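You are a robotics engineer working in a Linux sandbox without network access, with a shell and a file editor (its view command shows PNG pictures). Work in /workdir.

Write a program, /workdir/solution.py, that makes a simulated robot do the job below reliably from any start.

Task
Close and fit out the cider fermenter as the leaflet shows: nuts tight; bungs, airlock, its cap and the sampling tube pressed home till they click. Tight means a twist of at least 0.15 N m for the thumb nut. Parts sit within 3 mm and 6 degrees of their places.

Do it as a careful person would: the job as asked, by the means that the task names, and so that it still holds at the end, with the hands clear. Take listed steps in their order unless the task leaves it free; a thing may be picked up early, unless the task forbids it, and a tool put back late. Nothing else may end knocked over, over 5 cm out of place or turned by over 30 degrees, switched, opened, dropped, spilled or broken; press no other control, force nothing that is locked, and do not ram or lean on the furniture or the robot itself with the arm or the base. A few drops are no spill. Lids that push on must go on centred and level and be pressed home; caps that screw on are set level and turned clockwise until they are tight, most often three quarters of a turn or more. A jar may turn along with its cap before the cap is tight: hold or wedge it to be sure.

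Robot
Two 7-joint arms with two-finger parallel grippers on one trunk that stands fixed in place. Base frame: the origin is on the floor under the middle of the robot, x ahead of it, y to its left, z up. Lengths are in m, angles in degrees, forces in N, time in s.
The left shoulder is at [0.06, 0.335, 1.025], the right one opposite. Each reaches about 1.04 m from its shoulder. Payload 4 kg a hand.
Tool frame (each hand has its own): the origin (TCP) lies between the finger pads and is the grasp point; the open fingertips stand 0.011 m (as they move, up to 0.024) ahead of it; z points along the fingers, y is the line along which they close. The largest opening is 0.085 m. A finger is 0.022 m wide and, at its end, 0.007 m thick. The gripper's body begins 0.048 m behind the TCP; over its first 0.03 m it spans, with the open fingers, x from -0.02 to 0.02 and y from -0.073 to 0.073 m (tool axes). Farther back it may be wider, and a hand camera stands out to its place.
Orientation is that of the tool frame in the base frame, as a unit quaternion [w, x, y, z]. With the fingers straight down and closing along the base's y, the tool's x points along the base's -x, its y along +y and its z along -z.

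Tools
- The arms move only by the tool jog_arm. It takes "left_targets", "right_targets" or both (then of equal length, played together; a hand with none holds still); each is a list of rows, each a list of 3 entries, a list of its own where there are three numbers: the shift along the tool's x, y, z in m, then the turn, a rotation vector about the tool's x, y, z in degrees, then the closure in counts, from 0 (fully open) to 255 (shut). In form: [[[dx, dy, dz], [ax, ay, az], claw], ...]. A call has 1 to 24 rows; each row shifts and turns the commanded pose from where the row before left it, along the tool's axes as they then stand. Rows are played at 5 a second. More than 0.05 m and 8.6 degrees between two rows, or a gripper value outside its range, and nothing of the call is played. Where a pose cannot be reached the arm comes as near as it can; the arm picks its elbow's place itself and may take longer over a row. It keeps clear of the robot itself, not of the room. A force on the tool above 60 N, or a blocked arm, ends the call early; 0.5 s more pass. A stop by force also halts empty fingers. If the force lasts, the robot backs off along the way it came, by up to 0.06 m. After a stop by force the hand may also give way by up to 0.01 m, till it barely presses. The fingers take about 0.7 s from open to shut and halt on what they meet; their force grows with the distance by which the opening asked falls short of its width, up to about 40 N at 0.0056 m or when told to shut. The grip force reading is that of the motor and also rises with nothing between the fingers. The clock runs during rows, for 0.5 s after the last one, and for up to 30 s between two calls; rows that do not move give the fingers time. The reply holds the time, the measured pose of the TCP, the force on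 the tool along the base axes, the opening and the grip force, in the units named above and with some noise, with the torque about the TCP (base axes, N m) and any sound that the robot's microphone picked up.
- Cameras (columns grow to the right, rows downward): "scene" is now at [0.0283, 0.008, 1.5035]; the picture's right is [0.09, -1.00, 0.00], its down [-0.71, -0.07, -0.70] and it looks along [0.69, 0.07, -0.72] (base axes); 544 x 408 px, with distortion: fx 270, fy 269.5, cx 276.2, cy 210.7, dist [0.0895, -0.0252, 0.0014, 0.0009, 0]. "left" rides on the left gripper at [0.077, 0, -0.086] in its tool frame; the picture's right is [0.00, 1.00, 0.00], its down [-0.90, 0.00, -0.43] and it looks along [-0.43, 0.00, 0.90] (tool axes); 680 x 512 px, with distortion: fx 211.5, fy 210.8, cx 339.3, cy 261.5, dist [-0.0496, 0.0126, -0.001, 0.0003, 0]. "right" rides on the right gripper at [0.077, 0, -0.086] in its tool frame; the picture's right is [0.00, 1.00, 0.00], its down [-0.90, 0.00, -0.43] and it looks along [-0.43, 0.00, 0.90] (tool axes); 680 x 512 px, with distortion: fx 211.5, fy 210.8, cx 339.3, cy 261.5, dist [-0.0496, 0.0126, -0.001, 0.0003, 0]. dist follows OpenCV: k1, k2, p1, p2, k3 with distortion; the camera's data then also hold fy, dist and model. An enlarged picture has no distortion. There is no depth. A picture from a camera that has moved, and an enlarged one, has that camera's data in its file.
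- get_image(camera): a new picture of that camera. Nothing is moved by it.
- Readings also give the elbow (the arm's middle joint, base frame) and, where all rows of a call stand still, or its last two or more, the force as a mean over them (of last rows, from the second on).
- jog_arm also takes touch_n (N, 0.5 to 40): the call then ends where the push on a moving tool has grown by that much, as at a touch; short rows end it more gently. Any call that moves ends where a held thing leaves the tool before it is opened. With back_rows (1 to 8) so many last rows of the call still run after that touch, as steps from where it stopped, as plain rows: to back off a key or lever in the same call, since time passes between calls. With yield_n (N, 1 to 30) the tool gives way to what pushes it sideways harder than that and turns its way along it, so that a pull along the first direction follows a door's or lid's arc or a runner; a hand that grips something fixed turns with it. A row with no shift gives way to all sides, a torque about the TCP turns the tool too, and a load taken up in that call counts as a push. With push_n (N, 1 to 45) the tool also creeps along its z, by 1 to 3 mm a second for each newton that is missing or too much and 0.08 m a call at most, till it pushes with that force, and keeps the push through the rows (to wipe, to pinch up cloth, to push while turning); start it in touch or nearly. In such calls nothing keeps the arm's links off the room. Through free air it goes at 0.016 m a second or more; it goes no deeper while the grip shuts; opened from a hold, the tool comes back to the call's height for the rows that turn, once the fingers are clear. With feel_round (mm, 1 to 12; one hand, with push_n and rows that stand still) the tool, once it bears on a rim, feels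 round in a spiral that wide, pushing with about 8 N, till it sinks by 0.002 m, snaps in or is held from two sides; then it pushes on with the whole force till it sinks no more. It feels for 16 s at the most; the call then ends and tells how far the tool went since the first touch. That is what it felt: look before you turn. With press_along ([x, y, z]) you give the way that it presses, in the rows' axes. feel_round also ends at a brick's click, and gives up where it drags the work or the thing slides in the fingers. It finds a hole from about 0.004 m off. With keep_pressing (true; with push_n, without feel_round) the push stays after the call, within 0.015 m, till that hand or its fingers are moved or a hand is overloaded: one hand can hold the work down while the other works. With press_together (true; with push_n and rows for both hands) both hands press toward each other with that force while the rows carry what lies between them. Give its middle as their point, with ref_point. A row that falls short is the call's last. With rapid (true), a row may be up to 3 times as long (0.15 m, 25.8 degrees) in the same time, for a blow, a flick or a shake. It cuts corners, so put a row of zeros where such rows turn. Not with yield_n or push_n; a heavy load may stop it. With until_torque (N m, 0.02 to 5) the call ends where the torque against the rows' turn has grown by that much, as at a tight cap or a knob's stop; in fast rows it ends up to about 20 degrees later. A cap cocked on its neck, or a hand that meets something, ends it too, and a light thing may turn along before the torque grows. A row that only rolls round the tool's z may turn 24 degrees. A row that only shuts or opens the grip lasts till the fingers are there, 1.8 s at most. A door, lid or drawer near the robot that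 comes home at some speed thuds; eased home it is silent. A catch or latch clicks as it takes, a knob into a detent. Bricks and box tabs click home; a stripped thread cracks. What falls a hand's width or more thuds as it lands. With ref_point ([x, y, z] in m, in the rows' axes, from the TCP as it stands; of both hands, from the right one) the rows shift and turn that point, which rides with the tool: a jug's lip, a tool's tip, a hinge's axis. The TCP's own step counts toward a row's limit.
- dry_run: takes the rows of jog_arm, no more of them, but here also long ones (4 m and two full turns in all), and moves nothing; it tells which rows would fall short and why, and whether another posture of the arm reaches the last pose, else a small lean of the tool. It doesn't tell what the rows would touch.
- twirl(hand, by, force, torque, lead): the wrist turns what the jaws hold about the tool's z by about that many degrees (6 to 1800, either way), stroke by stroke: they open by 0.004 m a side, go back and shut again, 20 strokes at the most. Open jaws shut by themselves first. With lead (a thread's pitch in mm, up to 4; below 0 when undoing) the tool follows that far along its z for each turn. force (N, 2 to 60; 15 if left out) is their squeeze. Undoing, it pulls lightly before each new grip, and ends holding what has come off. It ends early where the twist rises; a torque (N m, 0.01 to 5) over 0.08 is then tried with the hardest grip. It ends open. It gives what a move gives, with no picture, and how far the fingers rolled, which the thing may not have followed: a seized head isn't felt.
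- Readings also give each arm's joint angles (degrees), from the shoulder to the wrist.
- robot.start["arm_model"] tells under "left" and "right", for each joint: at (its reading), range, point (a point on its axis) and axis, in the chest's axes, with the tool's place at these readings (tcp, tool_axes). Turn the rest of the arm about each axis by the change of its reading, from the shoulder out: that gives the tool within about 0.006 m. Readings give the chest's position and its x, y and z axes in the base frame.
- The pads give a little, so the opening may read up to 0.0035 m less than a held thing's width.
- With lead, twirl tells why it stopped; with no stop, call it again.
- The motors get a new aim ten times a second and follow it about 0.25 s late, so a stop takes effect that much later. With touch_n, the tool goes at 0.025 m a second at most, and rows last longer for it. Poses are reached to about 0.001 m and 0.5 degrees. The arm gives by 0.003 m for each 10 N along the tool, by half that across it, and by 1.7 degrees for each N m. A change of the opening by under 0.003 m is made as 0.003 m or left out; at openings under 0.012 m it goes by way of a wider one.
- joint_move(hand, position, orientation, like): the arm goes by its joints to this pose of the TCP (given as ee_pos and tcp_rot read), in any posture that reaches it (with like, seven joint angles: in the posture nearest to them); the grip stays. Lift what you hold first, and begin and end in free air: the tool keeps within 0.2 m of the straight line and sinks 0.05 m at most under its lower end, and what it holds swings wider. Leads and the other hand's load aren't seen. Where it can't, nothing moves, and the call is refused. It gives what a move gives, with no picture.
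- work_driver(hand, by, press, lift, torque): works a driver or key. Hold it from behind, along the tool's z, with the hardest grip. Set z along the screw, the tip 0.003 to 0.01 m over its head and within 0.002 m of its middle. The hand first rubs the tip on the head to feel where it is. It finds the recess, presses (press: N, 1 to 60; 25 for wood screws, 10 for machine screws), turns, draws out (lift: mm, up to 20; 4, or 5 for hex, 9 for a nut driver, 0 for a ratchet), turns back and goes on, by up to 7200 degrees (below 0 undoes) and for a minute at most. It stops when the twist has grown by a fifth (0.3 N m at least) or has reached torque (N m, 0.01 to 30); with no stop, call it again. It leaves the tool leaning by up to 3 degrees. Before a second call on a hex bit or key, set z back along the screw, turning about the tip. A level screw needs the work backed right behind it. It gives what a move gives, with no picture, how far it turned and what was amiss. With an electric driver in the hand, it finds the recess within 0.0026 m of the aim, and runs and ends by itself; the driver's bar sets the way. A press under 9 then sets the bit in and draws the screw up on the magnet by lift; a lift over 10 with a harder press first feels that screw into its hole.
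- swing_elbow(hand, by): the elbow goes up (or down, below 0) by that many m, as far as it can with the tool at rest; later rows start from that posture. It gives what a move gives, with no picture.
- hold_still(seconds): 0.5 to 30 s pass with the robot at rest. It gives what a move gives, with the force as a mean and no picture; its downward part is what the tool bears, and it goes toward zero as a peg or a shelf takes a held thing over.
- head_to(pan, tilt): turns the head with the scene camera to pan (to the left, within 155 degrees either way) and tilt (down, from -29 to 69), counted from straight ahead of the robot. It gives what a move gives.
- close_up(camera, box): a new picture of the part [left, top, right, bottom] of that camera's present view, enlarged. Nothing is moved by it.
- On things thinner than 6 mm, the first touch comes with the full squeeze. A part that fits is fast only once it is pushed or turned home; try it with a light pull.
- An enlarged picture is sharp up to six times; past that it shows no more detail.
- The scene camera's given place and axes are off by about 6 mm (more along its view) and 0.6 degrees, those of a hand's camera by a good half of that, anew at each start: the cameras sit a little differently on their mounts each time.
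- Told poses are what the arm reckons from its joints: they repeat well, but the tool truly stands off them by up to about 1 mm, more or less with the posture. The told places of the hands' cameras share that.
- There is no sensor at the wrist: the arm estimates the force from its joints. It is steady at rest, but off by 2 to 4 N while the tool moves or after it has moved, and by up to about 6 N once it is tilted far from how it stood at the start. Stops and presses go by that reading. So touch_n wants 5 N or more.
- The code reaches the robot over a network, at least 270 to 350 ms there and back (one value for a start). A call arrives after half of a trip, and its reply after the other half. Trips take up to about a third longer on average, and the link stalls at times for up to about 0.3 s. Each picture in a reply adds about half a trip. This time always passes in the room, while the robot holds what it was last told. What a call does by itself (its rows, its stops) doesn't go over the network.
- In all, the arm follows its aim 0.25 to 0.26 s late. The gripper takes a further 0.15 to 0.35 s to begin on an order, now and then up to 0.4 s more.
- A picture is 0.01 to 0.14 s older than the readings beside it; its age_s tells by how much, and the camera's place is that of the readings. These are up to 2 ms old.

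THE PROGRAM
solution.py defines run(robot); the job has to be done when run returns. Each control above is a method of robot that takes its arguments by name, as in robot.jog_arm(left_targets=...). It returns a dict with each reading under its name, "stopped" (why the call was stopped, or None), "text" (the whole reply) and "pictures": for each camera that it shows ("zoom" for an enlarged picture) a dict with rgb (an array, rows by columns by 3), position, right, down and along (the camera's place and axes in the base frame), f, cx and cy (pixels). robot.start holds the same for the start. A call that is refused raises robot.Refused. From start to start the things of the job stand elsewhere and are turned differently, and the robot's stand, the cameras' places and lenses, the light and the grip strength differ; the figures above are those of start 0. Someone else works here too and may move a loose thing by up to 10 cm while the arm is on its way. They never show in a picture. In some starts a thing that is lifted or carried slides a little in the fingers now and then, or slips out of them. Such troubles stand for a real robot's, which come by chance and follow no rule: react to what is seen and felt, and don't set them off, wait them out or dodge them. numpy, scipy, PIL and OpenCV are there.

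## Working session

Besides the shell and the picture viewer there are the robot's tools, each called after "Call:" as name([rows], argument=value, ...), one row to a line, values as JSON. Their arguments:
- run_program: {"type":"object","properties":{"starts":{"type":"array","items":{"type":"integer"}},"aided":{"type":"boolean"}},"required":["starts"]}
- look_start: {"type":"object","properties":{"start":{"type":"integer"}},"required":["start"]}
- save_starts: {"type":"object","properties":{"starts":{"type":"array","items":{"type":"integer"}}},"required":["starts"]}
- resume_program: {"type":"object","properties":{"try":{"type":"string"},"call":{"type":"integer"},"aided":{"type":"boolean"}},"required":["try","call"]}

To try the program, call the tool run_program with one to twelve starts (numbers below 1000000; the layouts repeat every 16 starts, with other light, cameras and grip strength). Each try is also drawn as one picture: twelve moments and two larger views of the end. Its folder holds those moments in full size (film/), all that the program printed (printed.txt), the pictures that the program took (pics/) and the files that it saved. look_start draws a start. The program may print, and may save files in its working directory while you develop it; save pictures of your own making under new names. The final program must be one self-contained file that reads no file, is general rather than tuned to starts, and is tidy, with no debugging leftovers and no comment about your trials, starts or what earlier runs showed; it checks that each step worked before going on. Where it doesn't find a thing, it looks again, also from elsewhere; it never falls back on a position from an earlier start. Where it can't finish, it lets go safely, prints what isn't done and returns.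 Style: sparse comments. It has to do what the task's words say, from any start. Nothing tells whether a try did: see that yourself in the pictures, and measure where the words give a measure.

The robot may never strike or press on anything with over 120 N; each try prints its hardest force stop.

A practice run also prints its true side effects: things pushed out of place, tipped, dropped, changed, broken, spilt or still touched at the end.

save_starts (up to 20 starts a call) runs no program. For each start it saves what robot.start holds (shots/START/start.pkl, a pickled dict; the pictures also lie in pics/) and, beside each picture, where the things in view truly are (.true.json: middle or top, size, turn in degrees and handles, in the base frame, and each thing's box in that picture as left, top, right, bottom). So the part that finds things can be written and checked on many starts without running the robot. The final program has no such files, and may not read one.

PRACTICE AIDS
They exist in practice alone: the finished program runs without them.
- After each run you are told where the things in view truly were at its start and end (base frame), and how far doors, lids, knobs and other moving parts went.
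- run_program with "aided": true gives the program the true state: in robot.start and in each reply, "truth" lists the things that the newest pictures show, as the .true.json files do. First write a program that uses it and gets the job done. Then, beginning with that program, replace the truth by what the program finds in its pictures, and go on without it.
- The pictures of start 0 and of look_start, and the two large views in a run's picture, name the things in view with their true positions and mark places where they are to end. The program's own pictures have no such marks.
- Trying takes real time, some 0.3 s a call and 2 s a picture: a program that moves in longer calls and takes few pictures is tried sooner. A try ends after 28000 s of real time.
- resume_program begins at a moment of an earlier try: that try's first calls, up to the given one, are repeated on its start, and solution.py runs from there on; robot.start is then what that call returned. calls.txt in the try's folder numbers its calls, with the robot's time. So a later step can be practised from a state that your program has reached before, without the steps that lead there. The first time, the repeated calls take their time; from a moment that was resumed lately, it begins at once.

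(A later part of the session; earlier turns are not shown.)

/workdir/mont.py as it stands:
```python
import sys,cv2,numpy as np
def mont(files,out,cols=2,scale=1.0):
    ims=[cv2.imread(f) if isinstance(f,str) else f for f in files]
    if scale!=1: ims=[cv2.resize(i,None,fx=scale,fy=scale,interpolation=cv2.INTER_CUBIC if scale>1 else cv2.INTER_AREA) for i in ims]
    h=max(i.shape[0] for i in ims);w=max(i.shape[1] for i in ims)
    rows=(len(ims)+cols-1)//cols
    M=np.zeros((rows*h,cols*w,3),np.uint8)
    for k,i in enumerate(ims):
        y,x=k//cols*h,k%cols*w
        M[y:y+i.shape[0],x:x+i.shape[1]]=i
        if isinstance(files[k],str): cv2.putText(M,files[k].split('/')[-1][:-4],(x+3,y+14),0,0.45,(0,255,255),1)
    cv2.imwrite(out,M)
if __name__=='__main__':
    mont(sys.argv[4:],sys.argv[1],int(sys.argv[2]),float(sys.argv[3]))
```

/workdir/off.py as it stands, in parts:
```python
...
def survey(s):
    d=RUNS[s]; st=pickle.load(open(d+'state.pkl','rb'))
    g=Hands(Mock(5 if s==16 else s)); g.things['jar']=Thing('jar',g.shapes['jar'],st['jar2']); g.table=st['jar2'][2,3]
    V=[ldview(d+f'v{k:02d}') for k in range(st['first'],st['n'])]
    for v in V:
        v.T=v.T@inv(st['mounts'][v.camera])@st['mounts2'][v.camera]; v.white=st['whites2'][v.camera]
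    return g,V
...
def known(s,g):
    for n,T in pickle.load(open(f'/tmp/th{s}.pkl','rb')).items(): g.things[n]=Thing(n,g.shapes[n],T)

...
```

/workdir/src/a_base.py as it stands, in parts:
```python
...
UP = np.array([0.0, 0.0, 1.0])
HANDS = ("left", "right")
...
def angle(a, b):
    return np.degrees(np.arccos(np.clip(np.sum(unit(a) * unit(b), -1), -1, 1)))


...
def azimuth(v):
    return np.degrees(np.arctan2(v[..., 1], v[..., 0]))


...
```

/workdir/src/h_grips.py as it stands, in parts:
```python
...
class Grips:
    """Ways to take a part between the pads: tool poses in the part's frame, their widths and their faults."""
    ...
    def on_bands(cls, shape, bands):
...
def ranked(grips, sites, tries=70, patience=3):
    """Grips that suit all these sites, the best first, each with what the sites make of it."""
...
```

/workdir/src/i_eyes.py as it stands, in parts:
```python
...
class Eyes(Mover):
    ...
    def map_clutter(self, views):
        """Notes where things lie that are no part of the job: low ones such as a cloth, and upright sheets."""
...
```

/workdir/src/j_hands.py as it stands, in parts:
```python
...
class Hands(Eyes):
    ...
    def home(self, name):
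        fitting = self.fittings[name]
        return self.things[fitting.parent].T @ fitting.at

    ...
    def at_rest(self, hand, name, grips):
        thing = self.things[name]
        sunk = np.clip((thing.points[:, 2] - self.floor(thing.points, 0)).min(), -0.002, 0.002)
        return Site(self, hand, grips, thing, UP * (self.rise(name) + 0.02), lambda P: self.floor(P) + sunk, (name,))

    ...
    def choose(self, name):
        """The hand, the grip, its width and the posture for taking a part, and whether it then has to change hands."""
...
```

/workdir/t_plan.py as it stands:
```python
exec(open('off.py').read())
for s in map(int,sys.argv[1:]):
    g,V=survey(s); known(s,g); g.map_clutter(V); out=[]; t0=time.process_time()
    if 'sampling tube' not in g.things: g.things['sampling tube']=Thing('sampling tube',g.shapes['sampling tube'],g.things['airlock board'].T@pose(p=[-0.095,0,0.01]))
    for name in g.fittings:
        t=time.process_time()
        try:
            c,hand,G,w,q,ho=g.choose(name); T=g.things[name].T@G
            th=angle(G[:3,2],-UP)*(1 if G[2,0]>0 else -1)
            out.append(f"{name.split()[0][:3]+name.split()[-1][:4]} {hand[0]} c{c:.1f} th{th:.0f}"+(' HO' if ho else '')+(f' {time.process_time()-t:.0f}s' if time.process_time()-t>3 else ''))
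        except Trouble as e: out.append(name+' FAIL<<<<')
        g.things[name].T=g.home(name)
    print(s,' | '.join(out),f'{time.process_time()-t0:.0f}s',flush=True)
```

```bash
cd /workdir && ls /tmp/th*.pkl | wc -l; (OMP_NUM_THREADS=1 python3 t_plan.py 0 1 2 3 4 5 6 7 > /tmp/pl1.txt 2>&1 &) ; OMP_NUM_THREADS=1 python3 t_plan.py 8 9 10 11 12 13 14 15 > /tmp/pl2.txt 2>&1; sleep 20; cat /tmp/pl1.txt /tmp/pl2.txt
```

```text
16
0 searing r c3.4 th35 | lidlid l c0.7 th8 | firnut l c0.4 th5 | secnut l c1.4 th-15 | redbung l c1.0 th15 | blubung l c0.7 th10 | yelbung l c0.6 th10 | airbody l c0.9 th-35 | belbell r c1.0 th35 | aircap r c0.2 th27 | thether r c1.4 th45 | samtube r c0.3 th20 3s
1 searing r c2.2 th-0 | lidlid l c0.6 th0 | firnut l c0.1 th-0 | secnut r c0.2 th5 | redbung l c0.7 th10 | blubung l c0.7 th10 | yelbung l c0.5 th5 | airbody l c0.9 th45 | belbell l c0.9 th35 | aircap r c0.2 th20 | thether r c3.1 th105 | samtube r c0.2 th15 4s
2 searing r c2.2 th-0 | lidlid l c0.8 th8 | firnut l c0.1 th0 | secnut r c0.2 th5 | redbung l c0.9 th10 | blubung l c0.7 th10 | yelbung l c0.5 th10 | airbody r c2.6 th135 HO | belbell l c0.9 th35 | aircap r c0.1 th15 | thether r c2.7 th-150 HO | samtube r c0.2 th10 7s
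3 searing r c2.7 th15 | lidlid l c0.6 th0 | firnut l c0.2 th0 | secnut l c0.5 th10 | redbung l c0.7 th10 | blubung l c0.7 th10 | yelbung l c0.4 th5 | airbody r c1.1 th45 | belbell l c0.9 th35 | aircap r c0.2 th20 | thether l c2.2 th-90 | samtube l c0.2 th10 5s
4 searing r c2.4 th15 | lidlid l c0.7 th8 | firnut l c0.2 th5 | secnut l c1.9 th-20 | redbung l c1.0 th15 | blubung l c0.7 th10 | yelbung l c0.5 th10 | airbody l c1.8 th60 | belbell r c1.0 th35 | aircap r c0.2 th20 | thether r c2.7 th-75 HO | samtube r c0.2 th15 6s
5 searing r c2.9 th0 | lidlid l c0.5 th-0 | firnut l c0.4 th-5 | secnut l c6.3 th-45 | redbung l c0.7 th10 | blubung l c0.6 th10 | yelbung l c0.4 th5 | airlock body FAIL<<<< | belbell r c1.0 th35 | aircap l c0.1 th15 | thether r c2.7 th-150 HO | samtube r c0.2 th20 8s
6 searing r c3.8 th10 | lidlid l c0.6 th-0 | firnut l c0.3 th0 | secnut l c0.4 th10 | redbung l c0.9 th10 | blubung l c0.8 th10 | yelbung l c0.4 th5 | airbody l c0.9 th-35 | belbell l c0.9 th15 | aircap l c0.1 th15 | thether r c2.6 th-165 HO | samtube r c0.2 th20 7s
7 searing r c2.4 th-0 | lidlid l c0.7 th8 | firnut l c0.2 th5 | secnut r c0.1 th0 | redbung l c0.8 th10 | blubung l c0.7 th10 | yelbung l c0.4 th5 | airbody r c3.9 th-135 HO | belbell l c0.9 th35 | aircap r c0.1 th15 | thether r c0.9 th45 | samtube r c0.2 th10 6s
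8 searing r c2.2 th-0 | lidlid l c0.6 th-0 | firnut l c0.7 th10 | secnut r c1.4 th-15 | redbung l c0.7 th10 | blubung l c0.6 th10 | yelbung l c0.4 th5 | airbody r c2.8 th75 HO | belbell r c1.0 th35 | aircap r c0.4 th20 | thether l c2.6 th-150 HO | samtube r c0.2 th15 8s
9 searing r c3.3 th27 | lidlid l c0.6 th0 | firnut l c0.4 th5 | secnut l c0.3 th5 | redbung l c0.7 th10 | blubung l c0.6 th10 | yelbung l c0.4 th5 | airbody l c1.8 th-60 | belbell l c0.9 th35 | aircap l c0.2 th15 | thether r c2.8 th135 HO | samtube l c0.2 th15 5s
10 searing r c3.2 th0 | lidlid l c0.6 th0 | firnut l c0.1 th0 | secnut l c3.9 th150 HO | redbung l c0.7 th10 | blubung l c0.7 th10 | yelbung l c0.4 th5 | airbody l c0.9 th-35 | belbell r c2.5 th-90 | aircap r c0.1 th15 | thether r c2.6 th-165 HO | samtube r c0.2 th10 8s
11 searing r c2.3 th0 | lidlid l c0.8 th8 | firnut l c0.2 th5 | secnut r c5.1 th-35 | redbung l c0.9 th15 | blubung l c0.6 th10 | yelbung l c0.5 th10 | airbody r c2.9 th-120 HO 3s | belbell l c0.9 th35 | aircap r c0.2 th20 | thether r c0.9 th45 | samtube r c0.2 th15 7s
12 searing r c2.1 th-0 | lidlid l c0.6 th-0 | firnut l c0.1 th-0 | secnut l c1.1 th-15 | redbung l c0.7 th10 | blubung l c0.6 th10 | yelbung l c0.4 th5 | airbody r c2.6 th-75 | belbell l c0.9 th35 | aircap r c0.1 th15 | thether r c3.0 th-60 HO | samtube r c0.2 th10 6s
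13 searing r c2.2 th10 | lidlid l c0.7 th8 | firnut l c0.2 th5 | secnut r c0.4 th5 | redbung l c0.8 th15 | blubung l c0.6 th10 | yelbung l c0.5 th10 | airbody r c1.1 th-35 | belbell r c1.0 th35 | aircap r c0.4 th27 | thether r c2.8 th-75 HO | samtube r c0.2 th20 6s
14 searing r c3.8 th15 | lidlid l c0.5 th-0 | firnut l c0.6 th-10 | secnut r c16.1 th-75 8s | redbung l c0.7 th10 | blubung l c0.6 th10 | yelbung l c0.4 th5 | airbody r c5.1 th-75 | belbell l c0.8 th10 | aircap l c0.2 th20 | thether r c5.1 th-75 HO | samtube l c0.4 th27 14s
15 searing r c2.3 th10 | lidlid l c0.5 th-0 | firnut l c1.2 th-15 | secnut l c2.0 th-15 | redbung l c0.8 th10 | blubung l c0.6 th10 | yelbung l c0.8 th10 | airbody l c1.1 th45 | belbell r c2.4 th75 | aircap l c0.2 th20 | thether r c0.7 th27 | samtube r c0.2 th20 6s
```

```bash
cd /workdir && cat > /tmp/t5.py <<'E'
exec(open('off.py').read())
g,V=survey(5); known(5,g); g.map_clutter(V)
for n,t in g.things.items(): print(n,t.middle,t.T[:3,2],azimuth(t.T[:3,0]).round())
name='airlock body'
for n in g.fittings:
    if n==name: break
    g.things[n].T=g.home(n)
f=g.fittings[name]
grips=Grips.on_bands(g.shapes[name],f.bands+f.spares)
for hand in HANDS:
    s=g.at_rest(hand,name,grips)
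    print(hand,np.isfinite(s.cost).any(1).sum(),len(grips.cost))
    r=ranked(grips,[s],tries=40,patience=40)
    print([(round(c,1),round(angle(grips.G[k][:3,2],-UP)),grips.width[k]) for c,k,_ in r])
    r=ranked(grips,[s],tries=400,patience=400)
    print([(round(c,1),round(angle(grips.G[k][:3,2],-UP)),grips.width[k]) for c,k,_ in r][:10])
E
OMP_NUM_THREADS=1 python3 /tmp/t5.py; ls sv | grep s5_; python3 mont.py /tmp/m.png 3 0.8 sv/s5_0.png sv/s5_1.png sv/s5_2.png sv/s5_3.png sv/s5_4.png sv/s5_5.png
```

```text
jar [0.6679 0.1106 0.828 ] [ 0.001 -0.     1.   ] -92.0
lid board [0.7308 0.4138 0.7515] [ 0.0017 -0.0008  1.    ] -97.0
airlock board [ 0.6934 -0.1559  0.7788] [ 0.0009 -0.0009  1.    ] -95.0
lid [0.7744 0.408  0.7716] [ 0.0015 -0.0014  1.    ] -97.0
seal ring [ 0.8096 -0.2135  0.7524] [ 0.0041 -0.0005  1.    ] 0.0
red bung [0.6497 0.5299 0.7649] [ 0.0055 -0.0003  1.    ] 0.0
blue bung [0.6432 0.4784 0.7653] [ 0.0076 -0.0025  1.    ] 0.0
yellow bung [0.5342 0.5493 0.7538] [ 0.0053 -0.0107  0.9999] 0.0
airlock cap [ 0.5528 -0.2643  0.7611] [ 0.0029 -0.0059  1.    ] 0.0
bell [ 0.7461 -0.3348  0.7563] [0.0021 0.0026 1.    ] -0.0
first nut [0.6043 0.2755 0.7482] [-0.003  -0.0012  1.    ] -0.0
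second nut [0.724  0.2622 0.7508] [-0.2462 -0.6943  0.6763] -3.0
sampling tube [ 0.7016 -0.0605  0.8112] [-0.0001 -0.005   1.    ] -0.0
airlock body [ 0.7549 -0.0394  0.7655] [-0.8736  0.4866  0.0022] 61.0
thermometer [0.6377 0.0076 0.797 ] [-0.0051 -0.0025 -1.    ] -74.0
left 65 6190
[]
[]
right 316 6190
[]
[]
s5_0.json
s5_0.png
s5_1.json
s5_1.png
s5_2.json
s5_2.png
s5_3.json
s5_3.png
s5_4.json
s5_4.png
s5_5.json
s5_5.png
s5_truth.json
```

View /tmp/m.png

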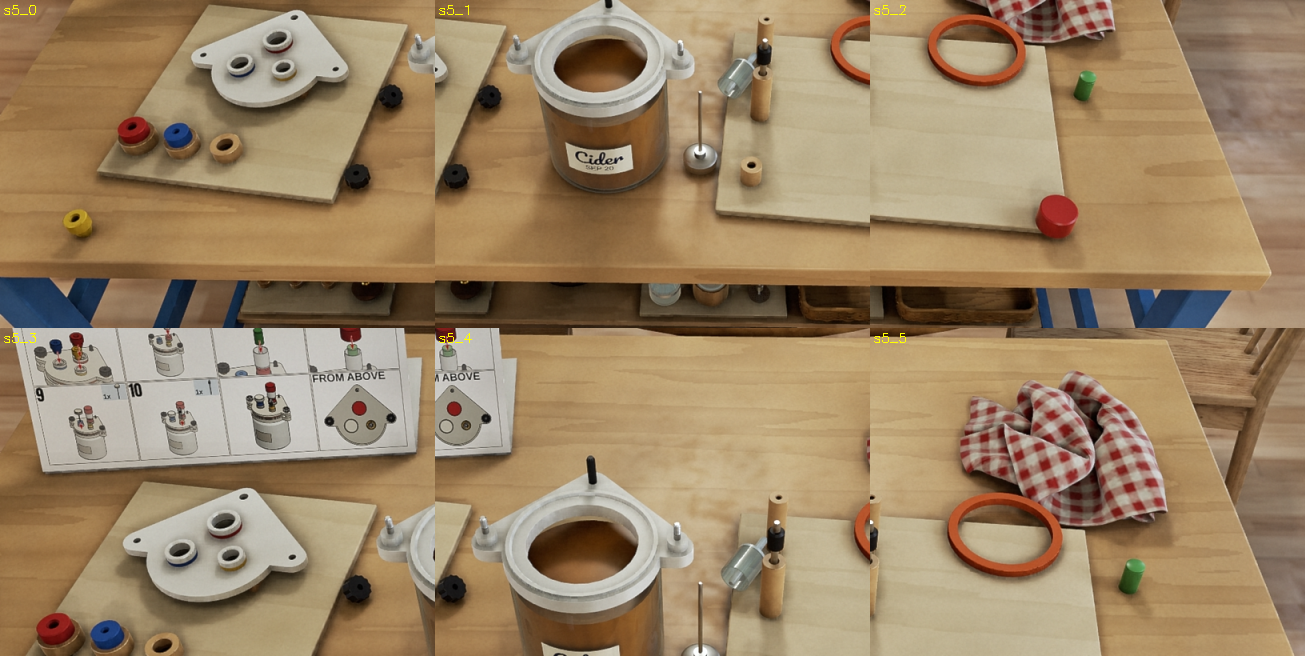

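```bash
cd /workdir && cat > /tmp/t5.py <<'E'
exec(open('off.py').read())
g,V=survey(5); known(5,g); g.map_clutter(V)
name='airlock body'
for n in g.fittings:
    if n==name: break
    g.things[n].T=g.home(n)
for rm in (['sampling tube'],['thermometer'],['sampling tube','thermometer']):
    keep={n:g.things.pop(n) for n in rm}
    try:
        c,hand,G,w,q,ho=g.choose(name); T=g.things[name].T@G; print(rm,c,hand,w,ho,T[:3,2],G[:3,3],angle(G[:3,2],-UP))
    except Trouble as e: print(rm,e)
    g.things.update(keep)
E
OMP_NUM_THREADS=1 python3 /tmp/t5.py
```

```text
['sampling tube'] 3.4543439078831923 right 0.032 True [ 0.1246  0.2282 -0.9656] [ 0.0114 -0.0114  0.0365] 89.99999999999999
['thermometer'] no grip on the airlock body is free and in reach
['sampling tube', 'thermometer'] 3.551171988540308 right 0.032 True [ 0.1246  0.2282 -0.9656] [ 0.0114 -0.0114  0.0365] 89.99999999999999
```

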